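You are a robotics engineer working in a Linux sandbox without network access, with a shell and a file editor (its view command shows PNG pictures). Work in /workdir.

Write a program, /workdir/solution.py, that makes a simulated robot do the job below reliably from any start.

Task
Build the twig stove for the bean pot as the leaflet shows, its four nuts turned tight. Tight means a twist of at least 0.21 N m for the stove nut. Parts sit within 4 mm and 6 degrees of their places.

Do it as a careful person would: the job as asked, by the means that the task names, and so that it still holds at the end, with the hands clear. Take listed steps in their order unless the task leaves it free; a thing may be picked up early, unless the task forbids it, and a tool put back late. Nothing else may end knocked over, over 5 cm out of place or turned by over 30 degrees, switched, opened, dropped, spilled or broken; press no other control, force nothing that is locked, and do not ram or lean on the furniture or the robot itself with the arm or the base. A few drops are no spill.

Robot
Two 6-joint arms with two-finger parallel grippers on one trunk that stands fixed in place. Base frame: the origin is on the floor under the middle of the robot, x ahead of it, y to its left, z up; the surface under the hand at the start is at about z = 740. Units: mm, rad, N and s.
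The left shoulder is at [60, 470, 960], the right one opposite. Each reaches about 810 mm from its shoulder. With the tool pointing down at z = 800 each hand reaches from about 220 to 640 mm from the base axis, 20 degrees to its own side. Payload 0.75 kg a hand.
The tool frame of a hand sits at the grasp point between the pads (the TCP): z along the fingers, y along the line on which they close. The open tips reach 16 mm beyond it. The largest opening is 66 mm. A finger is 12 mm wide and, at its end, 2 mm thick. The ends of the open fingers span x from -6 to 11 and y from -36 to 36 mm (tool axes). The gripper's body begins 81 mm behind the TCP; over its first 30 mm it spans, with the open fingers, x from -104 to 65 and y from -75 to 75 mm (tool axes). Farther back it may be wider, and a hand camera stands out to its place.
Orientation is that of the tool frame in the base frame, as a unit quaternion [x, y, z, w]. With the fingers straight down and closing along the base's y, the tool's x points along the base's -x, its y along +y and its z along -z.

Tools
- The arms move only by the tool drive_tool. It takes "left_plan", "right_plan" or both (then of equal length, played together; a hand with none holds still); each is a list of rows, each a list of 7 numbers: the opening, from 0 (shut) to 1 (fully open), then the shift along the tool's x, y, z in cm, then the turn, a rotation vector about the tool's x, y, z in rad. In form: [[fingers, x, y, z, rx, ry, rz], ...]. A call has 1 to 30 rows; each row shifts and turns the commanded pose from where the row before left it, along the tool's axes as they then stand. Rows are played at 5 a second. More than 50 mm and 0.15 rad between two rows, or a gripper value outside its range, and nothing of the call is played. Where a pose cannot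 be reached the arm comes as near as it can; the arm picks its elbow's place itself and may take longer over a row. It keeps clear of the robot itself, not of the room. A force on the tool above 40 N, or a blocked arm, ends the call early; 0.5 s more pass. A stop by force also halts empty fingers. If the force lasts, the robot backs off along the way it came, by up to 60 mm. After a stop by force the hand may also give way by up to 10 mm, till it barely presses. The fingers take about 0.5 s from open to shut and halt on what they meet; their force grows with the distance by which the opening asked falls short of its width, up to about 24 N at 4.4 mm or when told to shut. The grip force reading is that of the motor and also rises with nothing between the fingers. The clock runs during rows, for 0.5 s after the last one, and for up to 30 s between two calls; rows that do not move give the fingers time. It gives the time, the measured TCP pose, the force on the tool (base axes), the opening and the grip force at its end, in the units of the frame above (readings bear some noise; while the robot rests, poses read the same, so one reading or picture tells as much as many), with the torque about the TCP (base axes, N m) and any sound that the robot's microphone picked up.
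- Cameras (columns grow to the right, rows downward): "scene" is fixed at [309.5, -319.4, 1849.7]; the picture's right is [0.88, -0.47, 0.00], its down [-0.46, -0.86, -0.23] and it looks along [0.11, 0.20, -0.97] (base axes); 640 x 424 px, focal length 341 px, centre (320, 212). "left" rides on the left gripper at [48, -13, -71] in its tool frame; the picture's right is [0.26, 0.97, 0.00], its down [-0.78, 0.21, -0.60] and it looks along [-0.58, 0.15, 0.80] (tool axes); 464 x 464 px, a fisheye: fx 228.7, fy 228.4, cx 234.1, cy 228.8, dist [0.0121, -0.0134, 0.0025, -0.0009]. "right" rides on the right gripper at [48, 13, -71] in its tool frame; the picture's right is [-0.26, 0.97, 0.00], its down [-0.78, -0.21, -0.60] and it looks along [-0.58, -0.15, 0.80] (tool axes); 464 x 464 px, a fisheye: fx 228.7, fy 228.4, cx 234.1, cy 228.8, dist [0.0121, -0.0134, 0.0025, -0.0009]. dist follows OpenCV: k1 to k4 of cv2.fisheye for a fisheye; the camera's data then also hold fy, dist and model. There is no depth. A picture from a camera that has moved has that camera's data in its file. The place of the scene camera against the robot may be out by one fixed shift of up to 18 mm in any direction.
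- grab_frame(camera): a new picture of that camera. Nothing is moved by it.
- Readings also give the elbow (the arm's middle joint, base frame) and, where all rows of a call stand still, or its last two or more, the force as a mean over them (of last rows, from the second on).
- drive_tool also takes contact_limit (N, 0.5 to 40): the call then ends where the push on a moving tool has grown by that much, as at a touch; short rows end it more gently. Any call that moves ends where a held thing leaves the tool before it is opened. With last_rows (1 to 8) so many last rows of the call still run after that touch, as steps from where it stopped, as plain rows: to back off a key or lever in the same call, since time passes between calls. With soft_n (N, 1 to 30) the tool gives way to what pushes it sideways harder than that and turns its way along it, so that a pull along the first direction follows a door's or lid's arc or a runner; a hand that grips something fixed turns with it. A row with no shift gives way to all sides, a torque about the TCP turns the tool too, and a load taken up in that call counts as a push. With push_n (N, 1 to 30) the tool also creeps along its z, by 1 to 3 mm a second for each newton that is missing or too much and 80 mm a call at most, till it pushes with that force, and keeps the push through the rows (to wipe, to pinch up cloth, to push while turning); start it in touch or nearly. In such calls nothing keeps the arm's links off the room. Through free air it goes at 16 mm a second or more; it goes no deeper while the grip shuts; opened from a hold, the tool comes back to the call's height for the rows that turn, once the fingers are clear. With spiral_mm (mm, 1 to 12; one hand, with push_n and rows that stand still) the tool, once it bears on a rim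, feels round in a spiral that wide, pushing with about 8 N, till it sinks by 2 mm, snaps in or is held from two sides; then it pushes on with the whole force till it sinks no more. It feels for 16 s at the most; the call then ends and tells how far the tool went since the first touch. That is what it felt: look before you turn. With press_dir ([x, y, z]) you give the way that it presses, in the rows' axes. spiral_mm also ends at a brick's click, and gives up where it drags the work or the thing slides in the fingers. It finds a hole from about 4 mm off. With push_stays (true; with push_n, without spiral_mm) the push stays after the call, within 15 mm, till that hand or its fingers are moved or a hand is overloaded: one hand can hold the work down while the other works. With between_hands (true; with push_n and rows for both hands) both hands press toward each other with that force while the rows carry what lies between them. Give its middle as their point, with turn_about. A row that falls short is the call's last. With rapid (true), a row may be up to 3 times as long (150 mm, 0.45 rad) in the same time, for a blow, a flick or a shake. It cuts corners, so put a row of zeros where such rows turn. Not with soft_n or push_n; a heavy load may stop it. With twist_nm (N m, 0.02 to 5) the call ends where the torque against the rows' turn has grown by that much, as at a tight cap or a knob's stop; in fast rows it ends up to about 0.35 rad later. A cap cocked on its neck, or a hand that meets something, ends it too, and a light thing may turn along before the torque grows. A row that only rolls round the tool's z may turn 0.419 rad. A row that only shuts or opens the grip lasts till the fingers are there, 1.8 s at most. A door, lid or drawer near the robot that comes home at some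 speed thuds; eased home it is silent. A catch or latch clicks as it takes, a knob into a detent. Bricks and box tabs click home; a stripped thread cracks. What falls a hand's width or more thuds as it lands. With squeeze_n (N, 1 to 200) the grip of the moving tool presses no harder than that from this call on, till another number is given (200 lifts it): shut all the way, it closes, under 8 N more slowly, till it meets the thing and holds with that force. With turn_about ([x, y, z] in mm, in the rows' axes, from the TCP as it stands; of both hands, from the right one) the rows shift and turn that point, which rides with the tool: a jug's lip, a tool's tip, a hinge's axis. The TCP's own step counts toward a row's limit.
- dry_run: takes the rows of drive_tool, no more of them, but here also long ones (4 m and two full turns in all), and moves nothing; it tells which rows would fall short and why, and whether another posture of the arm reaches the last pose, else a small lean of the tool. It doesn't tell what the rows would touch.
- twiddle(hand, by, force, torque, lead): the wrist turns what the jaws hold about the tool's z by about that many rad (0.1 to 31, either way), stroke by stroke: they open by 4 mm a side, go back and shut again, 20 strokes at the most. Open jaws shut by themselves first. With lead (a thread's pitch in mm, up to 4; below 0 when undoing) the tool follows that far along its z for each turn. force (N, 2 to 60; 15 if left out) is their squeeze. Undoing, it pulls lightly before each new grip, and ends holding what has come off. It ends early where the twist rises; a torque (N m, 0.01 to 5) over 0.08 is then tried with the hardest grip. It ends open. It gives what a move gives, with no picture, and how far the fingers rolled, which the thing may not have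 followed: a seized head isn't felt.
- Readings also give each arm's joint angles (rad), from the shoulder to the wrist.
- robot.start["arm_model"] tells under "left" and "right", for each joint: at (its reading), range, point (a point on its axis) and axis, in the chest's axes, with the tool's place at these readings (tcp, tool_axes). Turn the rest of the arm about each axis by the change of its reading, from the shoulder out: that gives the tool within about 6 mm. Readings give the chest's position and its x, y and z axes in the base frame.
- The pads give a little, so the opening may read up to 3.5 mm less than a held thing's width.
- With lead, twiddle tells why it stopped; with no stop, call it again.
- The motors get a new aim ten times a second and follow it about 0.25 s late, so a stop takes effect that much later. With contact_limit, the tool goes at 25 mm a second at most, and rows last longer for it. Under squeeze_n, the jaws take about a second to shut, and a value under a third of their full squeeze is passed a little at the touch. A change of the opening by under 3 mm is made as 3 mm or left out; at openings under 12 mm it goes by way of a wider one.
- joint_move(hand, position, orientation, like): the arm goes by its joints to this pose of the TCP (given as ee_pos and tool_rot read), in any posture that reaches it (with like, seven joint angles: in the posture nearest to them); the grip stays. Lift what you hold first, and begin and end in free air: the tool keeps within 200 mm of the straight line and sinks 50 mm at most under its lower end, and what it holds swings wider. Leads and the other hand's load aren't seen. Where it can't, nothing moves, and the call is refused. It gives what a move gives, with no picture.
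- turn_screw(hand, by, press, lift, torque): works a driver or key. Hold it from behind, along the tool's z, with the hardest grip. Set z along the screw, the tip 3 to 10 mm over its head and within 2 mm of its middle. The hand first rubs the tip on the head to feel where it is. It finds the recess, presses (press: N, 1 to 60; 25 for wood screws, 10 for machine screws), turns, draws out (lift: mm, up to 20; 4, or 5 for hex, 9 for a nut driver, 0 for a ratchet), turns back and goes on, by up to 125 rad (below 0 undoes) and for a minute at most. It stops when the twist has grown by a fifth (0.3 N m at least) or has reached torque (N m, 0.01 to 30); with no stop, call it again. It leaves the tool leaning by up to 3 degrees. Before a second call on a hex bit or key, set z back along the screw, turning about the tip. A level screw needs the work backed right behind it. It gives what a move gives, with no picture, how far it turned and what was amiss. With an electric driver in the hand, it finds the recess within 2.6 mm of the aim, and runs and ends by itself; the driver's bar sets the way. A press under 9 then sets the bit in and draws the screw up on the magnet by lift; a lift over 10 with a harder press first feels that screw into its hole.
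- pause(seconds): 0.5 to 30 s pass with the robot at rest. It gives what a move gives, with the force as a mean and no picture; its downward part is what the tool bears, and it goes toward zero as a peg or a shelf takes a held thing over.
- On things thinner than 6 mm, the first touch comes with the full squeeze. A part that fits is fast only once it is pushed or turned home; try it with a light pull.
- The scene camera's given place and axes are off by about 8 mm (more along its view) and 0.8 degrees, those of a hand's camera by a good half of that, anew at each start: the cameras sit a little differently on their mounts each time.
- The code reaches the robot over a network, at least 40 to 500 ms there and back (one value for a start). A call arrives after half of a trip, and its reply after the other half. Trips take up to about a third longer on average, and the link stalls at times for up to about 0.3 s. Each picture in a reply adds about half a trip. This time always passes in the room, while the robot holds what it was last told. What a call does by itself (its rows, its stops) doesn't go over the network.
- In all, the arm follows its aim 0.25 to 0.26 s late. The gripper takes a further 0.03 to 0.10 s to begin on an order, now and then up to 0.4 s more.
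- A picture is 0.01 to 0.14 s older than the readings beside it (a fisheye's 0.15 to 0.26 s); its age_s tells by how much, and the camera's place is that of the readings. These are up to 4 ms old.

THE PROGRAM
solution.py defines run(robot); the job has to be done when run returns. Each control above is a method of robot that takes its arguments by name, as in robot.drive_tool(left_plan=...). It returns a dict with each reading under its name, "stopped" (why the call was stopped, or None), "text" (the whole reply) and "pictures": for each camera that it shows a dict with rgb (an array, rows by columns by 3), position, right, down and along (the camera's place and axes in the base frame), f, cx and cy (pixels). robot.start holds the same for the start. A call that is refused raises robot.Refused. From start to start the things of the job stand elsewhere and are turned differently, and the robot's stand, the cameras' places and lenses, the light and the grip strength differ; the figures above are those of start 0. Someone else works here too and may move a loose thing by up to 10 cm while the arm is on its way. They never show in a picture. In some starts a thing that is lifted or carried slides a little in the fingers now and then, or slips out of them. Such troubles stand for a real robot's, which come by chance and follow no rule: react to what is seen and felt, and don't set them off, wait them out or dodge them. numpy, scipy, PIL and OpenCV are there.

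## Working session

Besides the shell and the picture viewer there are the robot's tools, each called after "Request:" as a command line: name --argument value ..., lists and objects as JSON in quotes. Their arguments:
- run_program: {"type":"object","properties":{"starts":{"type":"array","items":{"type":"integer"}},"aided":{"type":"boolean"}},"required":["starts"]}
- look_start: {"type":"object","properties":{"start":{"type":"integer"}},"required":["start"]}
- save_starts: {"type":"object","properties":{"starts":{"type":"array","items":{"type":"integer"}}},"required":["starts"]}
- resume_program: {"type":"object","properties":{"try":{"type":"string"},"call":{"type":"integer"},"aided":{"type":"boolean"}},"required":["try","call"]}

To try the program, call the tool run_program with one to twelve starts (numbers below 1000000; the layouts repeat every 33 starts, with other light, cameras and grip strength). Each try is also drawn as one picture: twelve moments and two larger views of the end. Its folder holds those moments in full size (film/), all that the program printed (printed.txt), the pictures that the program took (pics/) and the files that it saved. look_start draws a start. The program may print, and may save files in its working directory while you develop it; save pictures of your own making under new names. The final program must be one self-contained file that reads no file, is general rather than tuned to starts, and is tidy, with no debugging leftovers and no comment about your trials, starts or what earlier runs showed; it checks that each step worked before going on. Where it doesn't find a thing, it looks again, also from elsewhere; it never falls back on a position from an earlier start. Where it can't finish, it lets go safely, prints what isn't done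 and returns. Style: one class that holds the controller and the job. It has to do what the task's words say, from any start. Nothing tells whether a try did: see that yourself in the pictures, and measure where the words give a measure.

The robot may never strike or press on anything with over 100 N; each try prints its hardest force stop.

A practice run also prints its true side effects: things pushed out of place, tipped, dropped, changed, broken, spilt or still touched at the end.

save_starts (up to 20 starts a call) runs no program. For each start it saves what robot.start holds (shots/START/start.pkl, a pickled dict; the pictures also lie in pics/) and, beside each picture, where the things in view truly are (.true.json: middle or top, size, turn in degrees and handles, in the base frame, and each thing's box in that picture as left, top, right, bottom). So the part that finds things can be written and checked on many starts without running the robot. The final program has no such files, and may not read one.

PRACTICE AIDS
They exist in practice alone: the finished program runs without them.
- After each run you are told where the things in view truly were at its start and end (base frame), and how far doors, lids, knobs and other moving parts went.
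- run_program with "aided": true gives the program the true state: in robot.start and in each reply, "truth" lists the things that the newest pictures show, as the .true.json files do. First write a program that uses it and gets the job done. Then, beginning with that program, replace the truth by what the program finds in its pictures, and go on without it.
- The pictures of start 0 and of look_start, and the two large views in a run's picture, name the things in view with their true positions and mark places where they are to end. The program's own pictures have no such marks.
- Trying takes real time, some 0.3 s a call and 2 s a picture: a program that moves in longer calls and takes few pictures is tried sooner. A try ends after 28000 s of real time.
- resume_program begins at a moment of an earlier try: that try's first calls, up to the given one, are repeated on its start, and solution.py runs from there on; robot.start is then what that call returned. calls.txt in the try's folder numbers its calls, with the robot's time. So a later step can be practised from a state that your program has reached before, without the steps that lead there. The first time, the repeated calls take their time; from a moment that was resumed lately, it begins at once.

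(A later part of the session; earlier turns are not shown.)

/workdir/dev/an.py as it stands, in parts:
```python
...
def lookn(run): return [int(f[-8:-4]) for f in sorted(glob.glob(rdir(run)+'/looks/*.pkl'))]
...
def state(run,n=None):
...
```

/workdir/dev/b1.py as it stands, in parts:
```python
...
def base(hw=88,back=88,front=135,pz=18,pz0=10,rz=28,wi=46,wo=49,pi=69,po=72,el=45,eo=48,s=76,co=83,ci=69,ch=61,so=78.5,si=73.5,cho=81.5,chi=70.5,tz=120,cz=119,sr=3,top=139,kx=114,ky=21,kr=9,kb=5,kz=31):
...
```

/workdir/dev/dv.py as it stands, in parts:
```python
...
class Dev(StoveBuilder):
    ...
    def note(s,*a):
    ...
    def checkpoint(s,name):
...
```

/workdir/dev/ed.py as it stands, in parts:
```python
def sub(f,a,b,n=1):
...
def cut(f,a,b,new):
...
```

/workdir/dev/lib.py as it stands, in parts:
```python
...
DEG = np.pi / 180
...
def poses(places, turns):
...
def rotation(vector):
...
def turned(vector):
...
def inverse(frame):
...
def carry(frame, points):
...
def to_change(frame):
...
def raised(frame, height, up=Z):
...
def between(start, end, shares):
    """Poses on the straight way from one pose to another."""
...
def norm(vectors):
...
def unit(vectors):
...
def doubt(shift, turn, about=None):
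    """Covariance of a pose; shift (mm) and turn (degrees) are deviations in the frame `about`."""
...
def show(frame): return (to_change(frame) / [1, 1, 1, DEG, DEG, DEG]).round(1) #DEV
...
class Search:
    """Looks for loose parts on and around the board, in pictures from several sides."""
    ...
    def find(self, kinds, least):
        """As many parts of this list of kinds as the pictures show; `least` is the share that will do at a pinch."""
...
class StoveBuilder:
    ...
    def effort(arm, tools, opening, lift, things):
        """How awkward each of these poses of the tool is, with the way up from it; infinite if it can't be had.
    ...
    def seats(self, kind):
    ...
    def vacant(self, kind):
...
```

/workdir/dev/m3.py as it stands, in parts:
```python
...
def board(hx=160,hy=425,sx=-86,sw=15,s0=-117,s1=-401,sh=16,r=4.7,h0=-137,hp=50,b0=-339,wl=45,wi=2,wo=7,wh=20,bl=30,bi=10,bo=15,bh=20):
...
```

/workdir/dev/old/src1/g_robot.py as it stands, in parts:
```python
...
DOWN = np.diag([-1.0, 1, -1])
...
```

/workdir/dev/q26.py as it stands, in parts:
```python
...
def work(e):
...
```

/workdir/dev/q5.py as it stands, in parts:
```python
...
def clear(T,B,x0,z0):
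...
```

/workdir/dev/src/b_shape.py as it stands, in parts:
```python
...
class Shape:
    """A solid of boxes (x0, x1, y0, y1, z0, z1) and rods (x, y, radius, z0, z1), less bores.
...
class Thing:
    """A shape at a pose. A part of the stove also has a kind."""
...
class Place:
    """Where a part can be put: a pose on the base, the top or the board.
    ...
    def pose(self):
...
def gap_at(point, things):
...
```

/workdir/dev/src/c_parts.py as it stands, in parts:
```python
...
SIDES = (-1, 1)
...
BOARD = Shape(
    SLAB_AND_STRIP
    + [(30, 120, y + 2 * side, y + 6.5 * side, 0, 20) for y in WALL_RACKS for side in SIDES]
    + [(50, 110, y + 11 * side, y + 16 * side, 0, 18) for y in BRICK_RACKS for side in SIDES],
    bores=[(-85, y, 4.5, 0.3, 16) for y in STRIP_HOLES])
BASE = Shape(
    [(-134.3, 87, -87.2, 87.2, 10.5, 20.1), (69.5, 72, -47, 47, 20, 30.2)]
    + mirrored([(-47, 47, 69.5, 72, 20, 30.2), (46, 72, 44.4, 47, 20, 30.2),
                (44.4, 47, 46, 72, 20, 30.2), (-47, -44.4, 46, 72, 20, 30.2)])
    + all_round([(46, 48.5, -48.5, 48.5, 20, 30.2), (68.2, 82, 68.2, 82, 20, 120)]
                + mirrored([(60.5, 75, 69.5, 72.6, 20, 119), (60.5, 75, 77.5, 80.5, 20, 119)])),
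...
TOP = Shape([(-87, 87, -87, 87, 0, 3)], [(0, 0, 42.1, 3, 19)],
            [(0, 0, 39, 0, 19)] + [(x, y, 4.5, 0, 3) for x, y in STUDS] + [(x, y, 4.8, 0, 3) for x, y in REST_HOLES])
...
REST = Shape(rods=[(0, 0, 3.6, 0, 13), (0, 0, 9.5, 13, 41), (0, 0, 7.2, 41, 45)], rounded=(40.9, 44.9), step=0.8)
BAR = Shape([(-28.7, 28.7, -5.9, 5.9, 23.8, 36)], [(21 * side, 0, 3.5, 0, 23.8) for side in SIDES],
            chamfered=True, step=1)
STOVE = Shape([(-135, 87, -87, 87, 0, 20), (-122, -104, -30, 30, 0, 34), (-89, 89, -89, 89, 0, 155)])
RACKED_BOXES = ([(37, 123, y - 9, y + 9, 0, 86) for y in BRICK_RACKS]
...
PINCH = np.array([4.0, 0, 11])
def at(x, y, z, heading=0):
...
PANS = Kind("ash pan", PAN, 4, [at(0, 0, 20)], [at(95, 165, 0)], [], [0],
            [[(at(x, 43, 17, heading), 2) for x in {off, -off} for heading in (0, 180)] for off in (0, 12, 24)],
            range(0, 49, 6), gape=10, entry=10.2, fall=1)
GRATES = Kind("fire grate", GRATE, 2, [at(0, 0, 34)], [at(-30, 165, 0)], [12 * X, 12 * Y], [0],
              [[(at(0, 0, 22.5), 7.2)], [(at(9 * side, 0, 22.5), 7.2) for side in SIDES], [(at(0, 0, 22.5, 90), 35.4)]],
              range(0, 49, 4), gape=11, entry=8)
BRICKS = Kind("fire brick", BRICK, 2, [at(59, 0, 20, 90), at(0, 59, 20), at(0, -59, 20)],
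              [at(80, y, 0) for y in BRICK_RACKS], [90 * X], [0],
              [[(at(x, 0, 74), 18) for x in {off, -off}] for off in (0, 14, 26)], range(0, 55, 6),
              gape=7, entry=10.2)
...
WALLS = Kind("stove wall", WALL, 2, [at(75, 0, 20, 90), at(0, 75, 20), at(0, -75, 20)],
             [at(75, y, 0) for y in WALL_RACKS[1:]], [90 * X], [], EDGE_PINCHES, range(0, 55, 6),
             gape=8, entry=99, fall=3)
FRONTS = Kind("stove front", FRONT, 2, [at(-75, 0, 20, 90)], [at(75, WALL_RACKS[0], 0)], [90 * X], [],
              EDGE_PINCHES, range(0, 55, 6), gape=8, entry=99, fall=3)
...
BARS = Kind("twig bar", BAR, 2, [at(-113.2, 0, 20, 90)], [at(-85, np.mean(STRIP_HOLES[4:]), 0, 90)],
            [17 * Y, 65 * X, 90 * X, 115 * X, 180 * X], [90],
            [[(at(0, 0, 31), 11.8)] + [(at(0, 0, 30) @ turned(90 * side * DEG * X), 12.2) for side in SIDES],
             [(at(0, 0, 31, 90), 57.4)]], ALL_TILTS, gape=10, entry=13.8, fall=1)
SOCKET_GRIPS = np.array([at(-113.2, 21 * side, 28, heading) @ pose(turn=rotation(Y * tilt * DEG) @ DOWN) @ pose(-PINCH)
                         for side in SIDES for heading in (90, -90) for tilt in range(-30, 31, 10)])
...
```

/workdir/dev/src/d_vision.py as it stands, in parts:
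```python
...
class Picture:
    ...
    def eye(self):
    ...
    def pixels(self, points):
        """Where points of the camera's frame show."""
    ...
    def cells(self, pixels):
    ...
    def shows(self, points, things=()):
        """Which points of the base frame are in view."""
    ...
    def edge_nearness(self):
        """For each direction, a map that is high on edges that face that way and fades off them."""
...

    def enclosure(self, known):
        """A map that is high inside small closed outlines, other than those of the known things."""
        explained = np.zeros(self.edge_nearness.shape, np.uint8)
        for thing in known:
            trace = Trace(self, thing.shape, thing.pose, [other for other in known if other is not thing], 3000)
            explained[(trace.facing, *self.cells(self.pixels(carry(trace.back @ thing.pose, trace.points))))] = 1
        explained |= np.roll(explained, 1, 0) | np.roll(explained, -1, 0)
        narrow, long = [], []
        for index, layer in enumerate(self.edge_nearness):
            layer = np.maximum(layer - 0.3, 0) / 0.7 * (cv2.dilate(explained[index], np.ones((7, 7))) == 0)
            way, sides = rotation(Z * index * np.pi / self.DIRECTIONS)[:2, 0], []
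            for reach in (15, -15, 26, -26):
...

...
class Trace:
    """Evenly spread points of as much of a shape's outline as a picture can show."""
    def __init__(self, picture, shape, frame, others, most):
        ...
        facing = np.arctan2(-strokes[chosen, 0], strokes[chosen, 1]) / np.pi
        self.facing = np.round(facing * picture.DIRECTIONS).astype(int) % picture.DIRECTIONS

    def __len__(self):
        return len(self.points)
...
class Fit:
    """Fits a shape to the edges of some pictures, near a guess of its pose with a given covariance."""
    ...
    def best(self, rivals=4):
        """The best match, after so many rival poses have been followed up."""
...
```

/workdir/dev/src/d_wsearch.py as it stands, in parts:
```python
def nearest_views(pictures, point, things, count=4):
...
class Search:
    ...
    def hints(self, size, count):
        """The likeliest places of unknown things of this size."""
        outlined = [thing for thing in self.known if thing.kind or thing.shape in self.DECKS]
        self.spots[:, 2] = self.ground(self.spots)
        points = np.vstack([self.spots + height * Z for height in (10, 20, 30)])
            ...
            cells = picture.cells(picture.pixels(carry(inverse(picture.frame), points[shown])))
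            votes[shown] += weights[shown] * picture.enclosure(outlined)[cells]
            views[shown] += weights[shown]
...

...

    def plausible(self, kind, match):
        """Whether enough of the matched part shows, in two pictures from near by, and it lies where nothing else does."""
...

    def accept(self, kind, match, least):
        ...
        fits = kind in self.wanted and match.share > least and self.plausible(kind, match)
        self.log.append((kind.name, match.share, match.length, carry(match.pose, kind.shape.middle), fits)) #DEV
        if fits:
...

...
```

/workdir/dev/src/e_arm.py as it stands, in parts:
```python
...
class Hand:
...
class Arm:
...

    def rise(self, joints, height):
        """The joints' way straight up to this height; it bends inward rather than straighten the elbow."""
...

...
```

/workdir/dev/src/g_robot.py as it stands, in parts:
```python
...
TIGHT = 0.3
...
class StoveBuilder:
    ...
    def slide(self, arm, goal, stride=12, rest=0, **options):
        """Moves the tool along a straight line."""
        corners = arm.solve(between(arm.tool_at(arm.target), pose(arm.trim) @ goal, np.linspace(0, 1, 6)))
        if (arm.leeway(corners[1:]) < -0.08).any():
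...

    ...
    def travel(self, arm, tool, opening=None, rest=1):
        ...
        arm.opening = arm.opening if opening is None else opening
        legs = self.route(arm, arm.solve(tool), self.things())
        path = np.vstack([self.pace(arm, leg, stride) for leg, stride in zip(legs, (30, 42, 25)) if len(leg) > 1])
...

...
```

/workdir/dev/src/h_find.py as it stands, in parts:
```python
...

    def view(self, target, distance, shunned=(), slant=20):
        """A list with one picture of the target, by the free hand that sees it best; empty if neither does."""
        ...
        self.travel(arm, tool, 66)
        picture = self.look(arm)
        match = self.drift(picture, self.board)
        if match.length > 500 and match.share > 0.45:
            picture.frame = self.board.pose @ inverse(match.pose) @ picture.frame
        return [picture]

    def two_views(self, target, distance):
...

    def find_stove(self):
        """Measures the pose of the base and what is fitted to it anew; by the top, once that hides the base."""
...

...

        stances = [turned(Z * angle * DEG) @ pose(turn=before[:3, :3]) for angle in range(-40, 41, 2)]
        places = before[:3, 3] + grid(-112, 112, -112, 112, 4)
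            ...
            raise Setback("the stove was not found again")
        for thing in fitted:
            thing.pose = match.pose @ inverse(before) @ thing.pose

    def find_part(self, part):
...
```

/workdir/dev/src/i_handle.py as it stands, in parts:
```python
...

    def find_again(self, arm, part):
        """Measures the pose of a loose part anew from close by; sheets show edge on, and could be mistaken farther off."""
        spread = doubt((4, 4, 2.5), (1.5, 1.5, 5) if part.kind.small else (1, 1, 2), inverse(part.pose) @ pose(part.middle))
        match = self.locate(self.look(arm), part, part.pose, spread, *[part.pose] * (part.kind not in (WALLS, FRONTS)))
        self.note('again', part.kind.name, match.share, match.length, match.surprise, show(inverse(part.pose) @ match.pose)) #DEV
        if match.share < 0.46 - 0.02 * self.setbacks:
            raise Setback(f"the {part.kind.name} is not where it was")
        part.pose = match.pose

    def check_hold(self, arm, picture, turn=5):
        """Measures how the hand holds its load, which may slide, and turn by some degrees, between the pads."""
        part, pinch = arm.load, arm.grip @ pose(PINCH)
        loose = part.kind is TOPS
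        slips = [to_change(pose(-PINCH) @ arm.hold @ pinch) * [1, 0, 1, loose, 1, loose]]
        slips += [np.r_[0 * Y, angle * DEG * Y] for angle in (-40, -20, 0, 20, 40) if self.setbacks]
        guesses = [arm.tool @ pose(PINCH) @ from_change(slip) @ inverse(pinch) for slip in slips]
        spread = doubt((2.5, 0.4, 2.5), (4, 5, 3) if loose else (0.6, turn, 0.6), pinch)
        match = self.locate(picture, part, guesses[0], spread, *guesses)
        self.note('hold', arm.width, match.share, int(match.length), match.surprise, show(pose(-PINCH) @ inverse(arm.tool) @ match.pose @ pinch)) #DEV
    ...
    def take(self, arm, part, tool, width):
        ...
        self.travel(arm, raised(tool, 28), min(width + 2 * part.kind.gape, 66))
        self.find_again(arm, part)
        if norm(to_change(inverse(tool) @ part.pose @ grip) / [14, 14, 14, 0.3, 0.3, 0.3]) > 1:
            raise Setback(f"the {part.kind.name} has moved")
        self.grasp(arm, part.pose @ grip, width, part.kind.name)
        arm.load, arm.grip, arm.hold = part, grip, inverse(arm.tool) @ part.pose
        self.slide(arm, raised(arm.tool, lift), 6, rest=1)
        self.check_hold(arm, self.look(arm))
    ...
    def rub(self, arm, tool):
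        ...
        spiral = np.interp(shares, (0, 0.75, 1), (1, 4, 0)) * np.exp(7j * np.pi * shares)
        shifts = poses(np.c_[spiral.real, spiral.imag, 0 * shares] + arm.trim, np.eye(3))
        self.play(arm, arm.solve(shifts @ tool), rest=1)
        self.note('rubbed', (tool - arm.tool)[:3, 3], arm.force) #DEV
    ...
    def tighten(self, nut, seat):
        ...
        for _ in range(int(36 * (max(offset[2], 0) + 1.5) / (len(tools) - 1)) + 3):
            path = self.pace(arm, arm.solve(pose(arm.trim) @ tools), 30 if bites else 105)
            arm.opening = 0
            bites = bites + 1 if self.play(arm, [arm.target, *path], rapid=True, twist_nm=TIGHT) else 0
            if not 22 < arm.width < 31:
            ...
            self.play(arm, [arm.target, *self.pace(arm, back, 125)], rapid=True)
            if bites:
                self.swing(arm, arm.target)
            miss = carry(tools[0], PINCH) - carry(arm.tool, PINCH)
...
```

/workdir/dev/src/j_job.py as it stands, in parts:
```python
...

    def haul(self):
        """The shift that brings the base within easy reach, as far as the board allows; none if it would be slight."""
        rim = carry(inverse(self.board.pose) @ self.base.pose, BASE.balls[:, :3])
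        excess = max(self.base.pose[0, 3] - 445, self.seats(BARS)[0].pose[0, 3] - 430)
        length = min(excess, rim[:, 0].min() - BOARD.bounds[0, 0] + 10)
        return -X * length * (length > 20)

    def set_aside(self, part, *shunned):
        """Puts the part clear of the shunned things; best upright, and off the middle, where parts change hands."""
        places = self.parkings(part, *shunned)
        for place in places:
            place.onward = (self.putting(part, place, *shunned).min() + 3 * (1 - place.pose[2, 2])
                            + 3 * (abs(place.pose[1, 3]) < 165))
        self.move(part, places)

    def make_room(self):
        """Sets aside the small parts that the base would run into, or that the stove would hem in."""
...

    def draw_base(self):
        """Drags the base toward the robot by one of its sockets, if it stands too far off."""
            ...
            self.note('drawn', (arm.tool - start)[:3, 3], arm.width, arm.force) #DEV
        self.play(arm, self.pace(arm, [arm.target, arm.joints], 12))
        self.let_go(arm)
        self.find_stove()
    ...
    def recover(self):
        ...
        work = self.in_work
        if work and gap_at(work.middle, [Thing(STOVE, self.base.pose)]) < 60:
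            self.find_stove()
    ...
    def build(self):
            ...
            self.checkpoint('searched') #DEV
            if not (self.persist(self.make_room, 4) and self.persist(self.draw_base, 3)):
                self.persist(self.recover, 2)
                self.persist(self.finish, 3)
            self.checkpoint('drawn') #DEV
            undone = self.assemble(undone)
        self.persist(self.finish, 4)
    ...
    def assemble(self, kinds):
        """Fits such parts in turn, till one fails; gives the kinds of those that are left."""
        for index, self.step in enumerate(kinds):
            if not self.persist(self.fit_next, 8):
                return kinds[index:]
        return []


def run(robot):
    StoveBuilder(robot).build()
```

View /workdir/view/a.png

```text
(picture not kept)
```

```bash
cd /workdir/dev; grep "stroke\|seated stove nut" /workdir/runs/050_start34/log.txt | awk '{n=substr($1,2)+0} n>=675' | cut -c1-70 | sed 's/stroked//' | paste - - | cut -c1-150; grep "torque grew" /workdir/runs/050_start34/log.txt | tail -2 | cut -c1-400; for s in 35 44; do grep "stroke" /workdir/runs/050_start$s/log.txt | awk '$3=="*"{printf "\n%s %s %s: ",$6,$7,$8;next}{printf "%s ",($4>0? "B" $5 : ".")}'; done
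```

```text
[676 1420]  0 11 26.0 [0.32 0.   0.12]	[678 1426]  0 11 26.0 [ 0.39 -0.07  0.14]
[680 1432]  0 11 26.0 [ 0.41 -0.06  0.16]	[682 1438]  0 11 26.0 [ 0.41 -0.05  0.16]
[684 1445]  0 11 26.0 [ 0.45 -0.02  0.16]	[686 1451]  0 11 26.0 [0.36 0.   0.13]
[688 1458]  0 11 26.0 [0.4  0.   0.13]	[690 1464]  0 11 26.0 [0.35 0.   0.14]
[692 1470]  0 11 26.0 [ 0.41 -0.04  0.12]	[694 1477]  0 11 26.0 [0.29 0.07 0.13]
[696 1483]  0 11 26.0 [0.46 0.   0.15]	[698 1489]  0 11 26.0 [ 0.37 -0.13  0.11]
[700 1495]  0 11 26.0 [ 0.35 -0.04  0.13]	[702 1501]  0 11 26.0 [ 0.35 -0.03  0.11]
[704 1508]  0 11 26.0 [ 0.45 -0.06  0.12]	[706 1514]  0 11 26.0 [ 0.48 -0.04  0.11]
[708 1520]  0 11 26.0 [0.36 0.06 0.15]	[710 1527]  0 11 26.0 [ 0.48 -0.05  0.13]
[712 1533]  0 11 26.0 [ 0.48 -0.05  0.14]	[714 1539]  0 11 26.0 [ 0.41 -0.06  0.4 ]
[716 1546]  0 11 26.7 [ 0.22 -0.09  0.23]	[718 1551]  1 1 26.2 [ 0.03 -0.28 -0.21]
[721 1561]  0 11 26.7 [ 0.07 -0.06  0.19]	[723 1569]  0 11 26.7 [ 0.11 -0.14  0.2 ]
[725 1576]  0 11 26.9 [ 0.13 -0.15  0.25]	[727 1584]  0 11 26.9 [ 0.18 -0.01  0.21]
[729 1591]  0 11 26.9 [ 0.19 -0.04  0.21]	[731 1596]  1 2 26.7 [ 0.07 -0.15 -0.05]
[734 1606]  0 11 26.9 [ 0.09 -0.15  0.22]	[746 1630] * stroke 2.39 right 10 28.99
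[748 1635] * seated stove nut 0.81 1.51 [ 0.4  0.2 -0.3  0.5  0.1  0.1	[750 1642]  0 9 26.2 [ 0.25 -0.01  0.49]
[752 1646]  1 2 26.5 [ 0.03 -0.19 -0.02]	[755 1656]  0 9 26.2 [ 0.07 -0.06  0.37]
[757 1662]  1 2 26.5 [-0.08 -0.16 -0.03]	[760 1672]  0 9 26.0 [0.21 0.01 0.44]
[762 1677]  1 2 26.2 [ 0.01 -0.19 -0.09]	[765 1686]  0 9 26.0 [ 0.24 -0.14  0.46]
[767 1691]  1 2 26.2 [ 0.   -0.15 -0.04]	[770 1697]  2 2 26.5 [ 0.14 -0.12 -0.04]
[774 1701] * seated stove nut 0.82 1.33 [-0.3 -0.2 -0.1  0.5  0.2 -0.1	
[767 1691] TEXT stopped in row 5 (right hand): the torque grew by the amount asked; the commanded pose is now the measured one
[770 1697] TEXT stopped in row 7 (right hand): the torque grew by the amount asked; the commanded pose is now the measured one

left 29 0.51: . . . . . . . B25 B0 
left 8 30.49: . . . . . . . . . . . . . . . . . . . . . . . . . . . . . . B2 B3 
right 29 0.51: . . . . . . . B25 B0 
right 12 19.8: . . . . . . . . . . . . . . . . . . . . B9 B2 
left 29 0.08: . . . . . . . B25 B0 
right 29 0.08: . . . . . . . B24 B3 
left 10 20.07: . . . . . . . . . . . . . . . . . . . . . . . . B0 B1 
right 10 19.98: . . . . . . . . . . . . . . . . . . . . . . . . B2 B3 
```

```bash
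cd /workdir/runs/050_start34; ls | grep -v "^ck_"; tail -c 1500 printed.txt; cd /workdir/dev; python lg.py 50:34 712 735 | cut -c1-130 | grep -v TEXT
```

```text
calls.txt
film
film.png
log.txt
looks
marks.pkl
moves.pkl
pics
printed.txt
replies.pkl
solution.py
712 r11 [532 -91 902] w26.0 F[-10 -12  -1] stroked 0 11 26.0 [ 0.48 -0.05 0.14]
713 r10 [525 -93 887] w42.1 F[-13  -7  -2] back [ 0.1 -0.5 0.42]
714 r11 [532 -92 901] w26.0 F[ -9 -12  -2] stroked 0 11 26.0 [ 0.41 -0.06 0.4 ]
715 r10 [526 -93 888] w42.1 F[-13  -8   0] back [-0.46 -1.31 -0.01]
716 r11 [531 -91 902] w26.7 F[ -9 -12  -1] stroked 0 11 26.7 [ 0.22 -0.09 0.23]
717 r10 [524 -95 886] w41.6 F[-12  -7  -1] back [0.37 1.12 2.08]
719 r2 [528 -96 894] w42.1 F[-12  -7  -1] 
720 r0 [527 -96 892] w42.1 F[-10  -7   0] back [-2.53 2.34 -3.96]
721 r27 [533 -92 905] w26.7 F[ -8 -12   0] stroked 0 11 26.7 [ 0.07 -0.06 0.19]
722 r10 [525 -94 890] w41.6 F[-13  -7  -1] back [-0.57 -0.16 -2.19]
723 r11 [533 -92 904] w26.7 F[ -9 -12  -1] stroked 0 11 26.7 [ 0.11 -0.14 0.2 ]
724 r10 [525 -94 889] w41.6 F[-12  -7  -1] back [ 0.03 -0.33 -1.13]
725 r11 [531 -91 903] w26.9 F[-10 -11  -1] stroked 0 11 26.9 [ 0.13 -0.15 0.25]
726 r10 [525 -94 888] w41.9 F[-12  -7  -1] back [ 0.11 0.16 -0.47]
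727 r11 [532 -92 902] w26.9 F[-10 -12   0] stroked 0 11 26.9 [ 0.18 -0.01 0.21]
728 r10 [525 -93 888] w41.9 F[-13  -7   0] back [ 0.01 -0.58 -0.6 ]
729 r11 [531 -91 902] w26.9 F[ -9 -11  -2] stroked 0 11 26.9 [ 0.19 -0.04 0.21]
730 r10 [524 -94 887] w41.9 F[-12  -7  -1] back [0.47 0.47 0.45]
732 r6 [526 -93 892] w42.6 F[-14  -8  -1] 
733 r0 [526 -94 890] w42.6 F[-6 -5  1] back [-1.55 0.35 -2.59]
734 r27 [533 -92 903] w26.9 F[ -9 -13  -1] stroked 0 11 26.9 [ 0.09 -0.15 0.22]
735 r10 [526 -94 887] w41.9 F[-12  -8  -1] back [-0.84 0.16 1.05] | SETBACK the nut does not get tight
```

```bash
cd /workdir/dev; cat > /tmp/e.py <<'E'
from ed import sub,cut
# lean
sub('e_arm.py',"""    def rise(self, joints, height):""","""    def leaned(self, tool):
        \"\"\"This pose of the tool; at the end of the reach, leaned back about the load's foot or the fingertips.\"\"\"
        pivot, axis = pose(carry(tool, self.hold[:3, 3] if self.load else PINCH)), unit(np.cross(self.wrist(tool), Z))
        tools = np.array([pivot @ turned(axis * angle * DEG) @ inverse(pivot) @ tool for angle in np.linspace(0, 5, 21)])
        _, shoulder, elbow, *_ = self.solve(tools[:-1]).T
        return tools[np.sum((shoulder > 1.15) | (elbow < 0.52))]

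    def rise(self, joints, height):""")
sub('g_robot.py',"between(arm.tool_at(arm.target), pose(arm.trim) @ goal, np","between(arm.tool_at(arm.target), arm.leaned(pose(arm.trim) @ goal), np")
sub('g_robot.py',"self.route(arm, arm.solve(tool), self.things())","self.route(arm, arm.solve(arm.leaned(tool)), self.things())")
sub('i_handle.py',"""        shifts = poses(np.c_[spiral.real, spiral.imag, 0 * shares] + arm.trim, np.eye(3))
        self.play(arm, arm.solve(shifts @ tool), rest=1)""","""        shifts = np.c_[spiral.real, spiral.imag, 0 * shares] + arm.trim
        self.play(arm, [arm.solve(arm.leaned(pose(shift) @ tool)) for shift in shifts], rest=1)""")
# steady
sub('h_find.py',"""        picture = self.look(arm)
        match = self.drift(picture, self.board)
        if match.length > 500 and match.share > 0.45:
            picture.frame = self.board.pose @ inverse(match.pose) @ picture.frame
        return [picture]
""","""        return [self.steady(self.look(arm), self.board)]
""")
sub('h_find.py',"""    def view(self, target""","""    def steady(self, picture, mark):
        \"\"\"The picture, with its camera's pose corrected by a large thing, if enough of that shows.\"\"\"
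        match = self.drift(picture, mark)
        if match.length > 500 and match.share > 0.43:
            picture.frame = mark.pose @ inverse(match.pose) @ picture.frame
        return picture

    def view(self, target""")
cut('i_handle.py',"    def find_again","    def check_hold","""    def find_again(self, arm, part):
        \"\"\"Measures the pose of a loose part anew from close by, and gives it as the arm has to aim at it.

        Sheets show edge on, which tells little but how they lean.
        \"\"\"
        picture = self.steady(self.look(arm), self.base if self.off_stove(part) < 10 else self.board)
        if part.kind in (WALLS, FRONTS):
            match = self.locate(picture, part, part.pose, doubt((2, 1.2, 0.15), (1.5, 0.1, 1)))
        else:
            spread = doubt((4, 4, 2), (1.5, 1.5, 5) if part.kind.small else (1, 1, 2), inverse(part.pose) @ pose(part.middle))
            match = self.locate(picture, part, part.pose, spread, part.pose)
        self.note('again', part.kind.name, match.share, match.length, match.surprise, show(inverse(part.pose) @ match.pose)) #DEV
        if match.share < 0.44 - 0.02 * self.setbacks:
            raise Setback(f"the {part.kind.name} is not where it was")
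        part.pose = match.pose
        return arm.tool @ arm.mount @ inverse(picture.frame) @ match.pose

""")
sub('i_handle.py',"""        self.find_again(arm, part)
        if norm(to_change(inverse(tool) @ part.pose @ grip) / [14, 14, 14, 0.3, 0.3, 0.3]) > 1:
            raise Setback(f"the {part.kind.name} has moved")
        self.grasp(arm, part.pose @ grip, width, part.kind.name)
        arm.load, arm.grip, arm.hold = part, grip, inverse(arm.tool) @ part.pose
""","""        seen = self.find_again(arm, part)
        if norm(to_change(inverse(tool) @ seen @ grip) / [14, 14, 14, 0.3, 0.3, 0.3]) > 1:
            raise Setback(f"the {part.kind.name} has moved")
        self.grasp(arm, seen @ grip, width, part.kind.name)
        arm.load, arm.grip, arm.hold = part, grip, inverse(arm.tool) @ seen
""")
cut('h_find.py',"    def find_stove","        stances = [turned","""    def stove(self):
        return [part for part in self.parts if part.fitted] + [self.base]

    def shift_stove(self, change):
        for thing in self.stove():
            thing.pose = change @ thing.pose

    def off_stove(self, thing):
        return gap_at(thing.middle, [Thing(STOVE, self.base.pose)])

    def find_stove(self):
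        \"\"\"Measures the pose of the base and what is fitted to it anew; by the top, once that hides the base.\"\"\"
        mark = next(thing for thing in self.stove() if thing.shape in (TOP, BASE))
        pictures, before = self.two_views(mark.middle, 260), mark.pose

        def fit(guess):
            screens = [Thing(thing.shape, guess @ inverse(before) @ thing.pose) if thing.fitted else thing
                       for thing in self.things(mark) if thing.kind]
            return Fit(pictures, mark.shape, guess, doubt((4, 4, 1.5), (0.6, 0.6, 2.5)), screens).best()

""")
sub('h_find.py',"""        for thing in fitted:
            thing.pose = match.pose @ inverse(before) @ thing.pose
""","""        self.shift_stove(match.pose @ inverse(before))
""")
sub('j_job.py',"gap_at(work.middle, [Thing(STOVE, self.base.pose)]) < 60","self.off_stove(work) < 60")
# nuts
sub('i_handle.py',"30 if bites else 105","60 if bites else 105")
sub('i_handle.py',"bites = bites + 1 if self.play(arm, [arm.target, *path], rapid=True, twist_nm=TIGHT) else 0","bitten = self.play(arm, [arm.target, *path], rapid=True, twist_nm=TIGHT)\n            bites += bitten")
sub('i_handle.py',"            if bites:\n                self.swing","            if bitten:\n                self.swing")
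# pull
cut('j_job.py',"    def haul","    def set_aside","""    def haul(self):
        \"\"\"The shift that brings the base within easy reach; none if it would be slight.

        It goes toward the robot, as far as the board allows. Once the ash pan and the grate are
        out of the way it goes to the left instead, since the left arm can't carry the top far.
        \"\"\"
        if not self.vacant(GRATES):
            ahead, aside = self.base.pose[:2, 3] - self.left.shoulder[:2]
            length = -aside - np.sqrt(max(640 ** 2 - ahead ** 2, 0))
            return Y * length * (length > 30)
        rim = carry(inverse(self.board.pose) @ self.base.pose, BASE.balls[:, :3])
        excess = max(self.base.pose[0, 3] - 445, self.seats(BARS)[0].pose[0, 3] - 430)
        length = min(excess, rim[:, 0].min() - BOARD.bounds[0, 0] + 10)
        return -X * length * (length > 20)

""")
cut('j_job.py',"    def draw_base","        self.play(arm, self.pace(arm, [arm.target, arm.joints], 12))\n        self.let_go","""    def base_grip(self, way):
        \"\"\"The arm, the tool's pose and the grip's width for dragging the base this way, with little swerving.\"\"\"
        options = []
        for arm, (grips, width) in itertools.product(self.arms, BASE_GRIPS):
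            tools = self.base.pose @ grips
            lever, inward = unit(([carry(tools[0], PINCH), arm.shoulder] - self.base.middle) * [1, 1, 0])
            efforts = (self.effort(arm, pose(way) @ tools, width + 18, 28, self.things(*self.stove()))
                       + self.effort(arm, tools, width + 18, 28, self.things())
                       - 20 * lever @ unit(unit(way) + 0.3 * inward) - 5 * unit(way) @ inward)
            options.append((efforts.min(), arm, tools[efforts.argmin()], width))
        effort, *grip = min(options, key=lambda option: option[0])
        self.say('draw', way, effort + 23, grip[0].side, carry(inverse(self.base.pose) @ grip[1], PINCH).round()) #DEV
        if np.isinf(effort):
            raise Setback("no hand can take hold of the base")
        return grip

    def draw_base(self):
        \"\"\"Drags the base by a socket or a rib, if it stands too far off.\"\"\"
        way = self.haul()
        if not way.any():
            return
        self.in_work = self.base
        arm, tool, width = self.base_grip(way)
        self.travel(arm, raised(tool, 28), width + 18)
        tool = self.sight(self.look(arm), Place(self.base, inverse(self.base.pose) @ tool))
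        self.grasp(arm, tool, width, "base")
        start, gone = arm.tool, np.zeros(3)
        strain = 0.09 * np.sign(arm.solve(pose(way) @ start) - arm.joints) * np.eye(6)[0]
        self.play(arm, self.pace(arm, [arm.target, arm.target + strain], 12))
        for share in np.minimum(np.arange(13, norm(way) + 50, 13) / norm(way), 1):
            goal = arm.solve(pose(share * way) @ start) + arm.target - arm.joints
            self.play(arm, self.pace(arm, [arm.target, np.clip(goal, arm.joints - 0.18, arm.joints + 0.18)], 8))
            step = (arm.tool - start)[:3, 3] * [1, 1, 0] - gone
            self.shift_stove(pose(step))
            gone += step
            self.note('drawn', (arm.tool - start)[:3, 3], arm.width, (arm.target - arm.joints)[:3]) #DEV
            if (way - gone) @ unit(way) < 4:
                break
""")
cut('c_parts.py',"SOCKET_GRIPS","STEPS =","""SOCKETS_AND_RIBS = ([(at(-113.2, 21 * side, 28, 90), 18) for side in SIDES]
                    + [(at(x, 70.7 * side, 27), 2.5) for x in (-20, -5) for side in SIDES]
                    + [(at(70.7, y, 27, 90), 2.5) for y in (-20, 0, 20)])
BASE_GRIPS = [(np.array([pinch @ fold @ pose(turn=rotation(Y * tilt * DEG) @ DOWN) @ pose(-PINCH)
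                         for fold in spins(2) for tilt in range(-30, 31, 6)]), width) for pinch, width in SOCKETS_AND_RIBS]
""")
sub('j_job.py',"""            if not (self.persist(self.make_room, 4) and self.persist(self.draw_base, 3)):
                self.persist(self.recover, 2)
                self.persist(self.finish, 3)
            self.checkpoint('drawn') #DEV
""","")
sub('j_job.py',"""        for index, self.step in enumerate(kinds):
""","""        for index, self.step in enumerate(kinds):
            if self.step in (PANS, BRICKS) and len(self.vacant(BRICKS)) == 3:
                if not (self.persist(self.make_room, 5) and self.persist(self.draw_base, 4)):
                    self.persist(self.recover, 2)
                    self.persist(self.finish, 3)
                self.checkpoint('drawn') #DEV
""")
# bar
sub('c_parts.py',"""BAR = Shape([(-28.7, 28.7, -5.9, 5.9, 23.8, 36)], [(21 * side, 0, 3.5, 0, 23.8) for side in SIDES],
            chamfered=True, step=1)""","""BAR = Shape([(-28.7, 28.7, -5.9, 5.9, 23.8, 36)],
            [(21 * side, 0, *leg) for side in SIDES for leg in ((2.7, 0, 7), (3.4, 7, 23.8))],
            rounded=(6.9, 7.1), chamfered=True, step=1)""")
# borrowed edges
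sub('d_vision.py',"""    def enclosure(self, known):
        \"\"\"A map that is high inside small closed outlines, other than those of the known things.\"\"\"
        explained = np.zeros(self.edge_nearness.shape, np.uint8)
        for thing in known:
            trace = Trace(self, thing.shape, thing.pose, [other for other in known if other is not thing], 3000)
            explained[(trace.facing, *self.cells(self.pixels(carry(trace.back @ thing.pose, trace.points))))] = 1
        explained |= np.roll(explained, 1, 0) | np.roll(explained, -1, 0)
        narrow, long = [], []
        for index, layer in enumerate(self.edge_nearness):
            layer = np.maximum(layer - 0.3, 0) / 0.7 * (cv2.dilate(explained[index], np.ones((7, 7))) == 0)
""","""    def explained(self, things, width):
        \"\"\"For each direction, a map of the strips along those edges of the things that face that way.\"\"\"
        maps = np.zeros((self.DIRECTIONS, *self.clear.shape), np.uint8)
        for thing in things:
            maps[Trace(self, thing.shape, thing.pose, [other for other in things if other is not thing], 3000).cells] = 1
        maps |= np.roll(maps, 1, 0) | np.roll(maps, -1, 0)
        return np.array([cv2.dilate(layer, np.ones((width, width))) for layer in maps], bool)

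    def enclosure(self, known):
        \"\"\"A map that is high inside small closed outlines, other than those of the known things.\"\"\"
        narrow, long = [], []
        for index, layer in enumerate(np.maximum(self.edge_nearness - 0.3, 0) / 0.7 * ~self.explained(known, 7)):
""")
sub('d_vision.py',"""        self.facing = np.round(facing * picture.DIRECTIONS).astype(int) % picture.DIRECTIONS
""","""        self.facing = np.round(facing * picture.DIRECTIONS).astype(int) % picture.DIRECTIONS
        self.cells = (self.facing, *picture.cells(pixels[chosen]))
""")
sub('d_wsearch.py',"""        outlined = [thing for thing in self.known if thing.kind or thing.shape in self.DECKS]
""","")
sub('d_wsearch.py',"picture.enclosure(outlined)","picture.enclosure(self.outlined(self.known))")
sub('d_wsearch.py',"""    def plausible(""","""    def outlined(self, things):
        return [thing for thing in things if thing.kind or thing.shape in self.DECKS]

    def borrowed(self, kind, match):
        \"\"\"How much of the matched outline runs along edges of known things.\"\"\"
        middle = carry(match.pose, kind.shape.middle)
        near = self.outlined(self.near(middle))
        return np.concatenate([[0]] + [picture.explained(near, 5)[Trace(picture, kind.shape, match.pose, near, 200).cells]
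                                       for picture in nearest_views(self.pictures, middle, near)]).mean()

    def plausible(""")
sub('d_wsearch.py',"carry(match.pose, kind.shape.middle), fits)) #DEV","carry(match.pose, kind.shape.middle), fits, self.borrowed(kind, match) if match.share > 0.44 else 0)) #DEV")
E
python - < /tmp/e.py; sh build.sh; cat q17.py
```

```text
from q10 import *
from multiprocessing import Pool
def one(r):
    b,ps=survey(r);t0=time.time();S=Search(ps,b.board,b.things());W=[k for k in STEPS for _ in k.seats];P=S.find(W,.48);T=truths(r)+truth(r[1]%33)
    pickle.dump(P,open('/tmp/parts%d.pkl'%r[1],'wb'))
    B,Tp=tb(r[1]%33);C=B@inverse(upright(b.base.pose,752))
    out='%d %2.0fs'%(r[1],time.time()-t0)
    for k in STEPS:
        out+=' '+k.name.split()[1][0].upper()
        for p in P:
            if p.kind is k:
                e=min([norm(carry(C,p.middle)-t['centre']) for t in T if t['name']==k.name]+[99]);sh=[l[1] for l in S.log if norm((l[3]-p.middle)[:2])<1e-6][0];tl=np.arccos(min(1,p.pose[2,2]))/DEG
                out+=' %02d'%(sh*100)+('' if e<9 or k is NUTS else '!%d'%e)+('<%d'%tl if tl>8 else '')
        out+=' MISS'*(len(k.seats)-sum(p.kind is k for p in P))
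    if S.wanted: out+=str((np.round(S.leads[:3]).tolist(),np.round(S.blind_spots(50,3)).tolist()))
    return out
if __name__=='__main__':
    for o in Pool(2).imap(one,[x for x in surveys() if len(sys.argv)<2 or x[1] in map(int,sys.argv[1:])]): print(o,flush=True)
```

```bash
cd /workdir/dev; sed -i "s|^    return out|    out+='\\\\n      borrowed '+' '.join('%s%s%02d/%02d'%(l[0].split()[1][0],'+' if min([norm(carry(C,l[3])-t['centre']) for t in T if t['name']==l[0]]+[99])<9 else '?' if l[4] else '-',l[1]*100,l[5]*100) for l in {round(l[1],4):l for l in S.log}.values() if l[5]>.12)\n    return out|" q17.py; time python q17.py | grep -v "^[0-9]" | cut -c16-200 | tr '\n' ' '; cat > /tmp/e.py <<'E'
from an import *
r=(50,44);b=state(r,38);ps=[look(r,n,b.arms) for n in lookn(r) if n<=38];b.parts=[]
for t,s in zip(b.fixtures,(TABLE_TOP,STAND,BOARD,BASE,LEAFLET,WALL_AND_SILL)): t.shape=s
S=Search(ps,b.board,b.things());S.find([k for k in STEPS for _ in k.seats],.54)
for l in S.log:
    if 'rest' in l[0]: print(l)
E
python - < /tmp/e.py
```

```text
f+51/34 w+52/27 w+58/14 w+59/16 b+67/27 b+77/17 b+72/17 f+60/28 w+66/26 w+70/15 b+80/26 b+75/17 b+63/90 b-66/24 f+65/29 w+72/14 w+69/13 w+69/24 b+78/19 b+81/26 b+82/31 n?59/19 b+72/96 r+57/12 n-78/18 r-49/42 f+63/44 w+76/26 w+63/20 b+77/25 b+72/16 f+54/39 w+60/20 w+52/24 w+56/20 b+60/26 b+67/16 b+74/27 p+50/99 p+50/96 p+50/99 r+56/13 n-54/35 n-50/35 f+60/38 w+64/21 w+65/20 b+72/27 b+75/15 b+73/22 p+51/99 r-50/57 r+64/17 f+63/32 w+67/35 w+67/41 b+72/13 b+76/23 b+81/21 n?63/20 n-89/66 n-51/23 f+50/31 w+56/14 w+52/25 w+52/19 b+69/18 b+70/23 b+74/28 f+64/28 w+64/25 w+69/21 b+84/24 b+70/20 p+61/83 r+64/15 r-68/76 f+55/29 w+61/26 w+68/18 b+77/20 b+75/23 f+69/41 w+70/29 w+65/14 b+73/27 b+78/13 b+82/26 p+61/12 f+62/28 w+69/34 w+73/28 b+79/15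 b+75/19 n-47/22 f+64/31 w+68/19 w+67/23 b+81/26 b+78/16 b+75/16 b+64/97 r-51/16 f+60/31 w+66/15 w+66/39 w+60/30 b+74/25 b+81/21 b+77/36 r-49/26 f+60/30 w+67/21 w+69/27 b+76/26 b+73/20 b+67/20 b+60/95 f+50/36 w+55/28 w+54/18 w+54/13 b+67/23 b+65/27 b+68/34 p+56/96 n+65/14 f+62/28 w+69/19 w+74/22 b+83/33 b+77/16 b+79/24 n?64/23 r-59/22 f+56/29 w+59/27 w+61/16 b+75/30 b+75/15 b+73/35 p+53/98 n?63/13 b+74/96 n-51/39 f+67/39 w+71/35 w+67/12 w+62/20 b+70/27 b+79/15 f+66/34 w+73/17 w+75/14 w+72/14 b+74/18 b+81/15 f+59/37 w+61/21 w+64/29 b+73/23 b+74/25 b+72/26 f+68/43 w+77/31 w+75/16 b+80/27 b+84/15 p+60/94 n-91/55 f+64/28 w+62/22 b+76/25 b+80/13 b+82/21 p+63/13 r+61/14 f+64/33 w+73/35 w+62/12 b+83/39 b+82/26 b+84/23 f+60/42 w+65/19 w+63/24 b+79/25 b+77/23 b+80/30 f+57/40 w+64/17 w+62/18 w+63/31 b+69/17 b+75/23 b+77/20 p+58/99 r?48/36 f+57/32 w+59/23 w+52/25 w+56/17 b+77/27 b+79/27 b+75/31 p+50/97 r-46/31 f+59/26 w+64/24 w+59/16 b+78/15 b+76/26 b+61/16 r-52/33 f+61/45 w+65/26 w+62/16 w+62/20 b+78/35 b+72/17 b+79/32 n?63/18 n-59/92 w+52/24 w+49/17 b+67/19 b+73/15 b+74/27 b+55/93 r-44/50 f+64/34 w+66/20 w+69/21 w+69/15 b+82/30 b+82/19 b+74/20 f+55/30 w+58/32 w+59/25 b+78/33 b+75/17 b+77/20 r+58/12 r-45/28 r-49/21 f+59/41 w+58/26 w+61/25 b+64/26 b+68/26 b+67/27 p+50/98 p+49/99 n-73/96 r+58/12 ('pot rest', np.float64(0.7995007786242081), np.float64(350.0), array([231.53,   8.64, 775.02]), np.True_, np.float64(0.005714285714285714))
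('pot rest', np.float64(0.4911893399598239), np.float64(370.0), array([ 399.71, -458.05,  750.  ]), np.False_, np.float64(0.0))
('pot rest', np.float64(0.5348298940553391), np.float64(268.0), array([ 401.64, -459.07,  746.67]), np.False_, np.float64(0.0))
('pot rest', np.float64(0.7063459913003531), np.float64(354.0), array([262.64, -67.22, 774.16]), np.True_, np.float64(0.0))
('pot rest', np.float64(0.6164064818611278), np.float64(168.0), array([ 315.91, -415.65,  761.33]), np.False_, np.float64(0.0))
('pot rest', 0.0, 0.0, array([ 337.2, -443.8,  772.5]), False, 0)
('pot rest', np.float64(0.6431895996953899), np.float64(248.0), array([ 244.59, -453.71,  761.72]), np.False_, np.float64(0.0))
('pot rest', 0.0, 0.0, array([ 297.34, -431.35,  772.5 ]), False, 0)
('pot rest', 0.0, 0.0, array([315.29, -46.97, 764.01]), False, 0)
('pot rest', np.float64(0.8944529217254649), np.float64(20.0), array([ 334.9 , -422.02,  751.43]), np.False_, np.float64(0.0))
('pot rest', np.float64(0.5467312732087669), np.float64(202.0), array([474.72, -56.13, 779.96]), np.False_, np.float64(0.5034965034965035))
('pot rest', np.float64(0.37881738635916207), np.float64(230.0), array([231.22, 375.33, 763.58]), np.False_, 0)
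('pot rest', np.float64(0.30861972078233685), np.float64(110.0), array([ 324.67, -429.18,  749.04]), np.False_, 0)
('pot rest', np.float64(0.3218274919032991), np.float64(246.0), array([225.6 , 339.99, 757.04]), np.False_, 0)
('pot rest', np.float64(0.8944529217254649), np.float64(20.0), array([ 334.9 , -422.02,  751.43]), np.False_, np.float64(0.0))
('pot rest', np.float64(0.7995007786242081), np.float64(350.0), array([231.53,   8.64, 775.02]), False, np.float64(0.0))
('pot rest', np.float64(0.7063459913003531), np.float64(354.0), array([262.64, -67.22, 774.16]), False, np.float64(0.0))
('pot rest', np.float64(0.6431895996953899), np.float64(248.0), array([ 244.59, -453.71,  761.72]), np.True_, np.float64(0.0))
('pot rest', np.float64(0.6164064818611278), np.float64(168.0), array([ 315.91, -415.65,  761.33]), False, np.float64(0.0))
('pot rest', np.float64(0.5467312732087669), np.float64(202.0), array([474.72, -56.13, 779.96]), np.True_, np.float64(0.5034965034965035))
('pot rest', np.float64(0.5348298940553391), np.float64(268.0), array([ 401.64, -459.07,  746.67]), False, np.float64(0.0))
('pot rest', np.float64(0.4911893399598239), np.float64(370.0), array([ 399.71, -458.05,  750.  ]), False, np.float64(0.0))
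('pot rest', np.float64(0.37881738635916207), np.float64(230.0), array([231.22, 375.33, 763.58]), False, 0)
('pot rest', np.float64(0.3218274919032991), np.float64(246.0), array([225.6 , 339.99, 757.04]), False, 0)
('pot rest', np.float64(0.30861972078233685), np.float64(110.0), array([ 324.67, -429.18,  749.04]), False, 0)
('pot rest', 0.0, 0.0, array([ 337.2, -443.8,  772.5]), False, 0)
('pot rest', 0.0, 0.0, array([ 297.34, -431.35,  772.5 ]), False, 0)
('pot rest', 0.0, 0.0, array([315.29, -46.97, 764.01]), False, 0)
real	5m27.059s
user	10m36.574s
sys	0m3.759s
```

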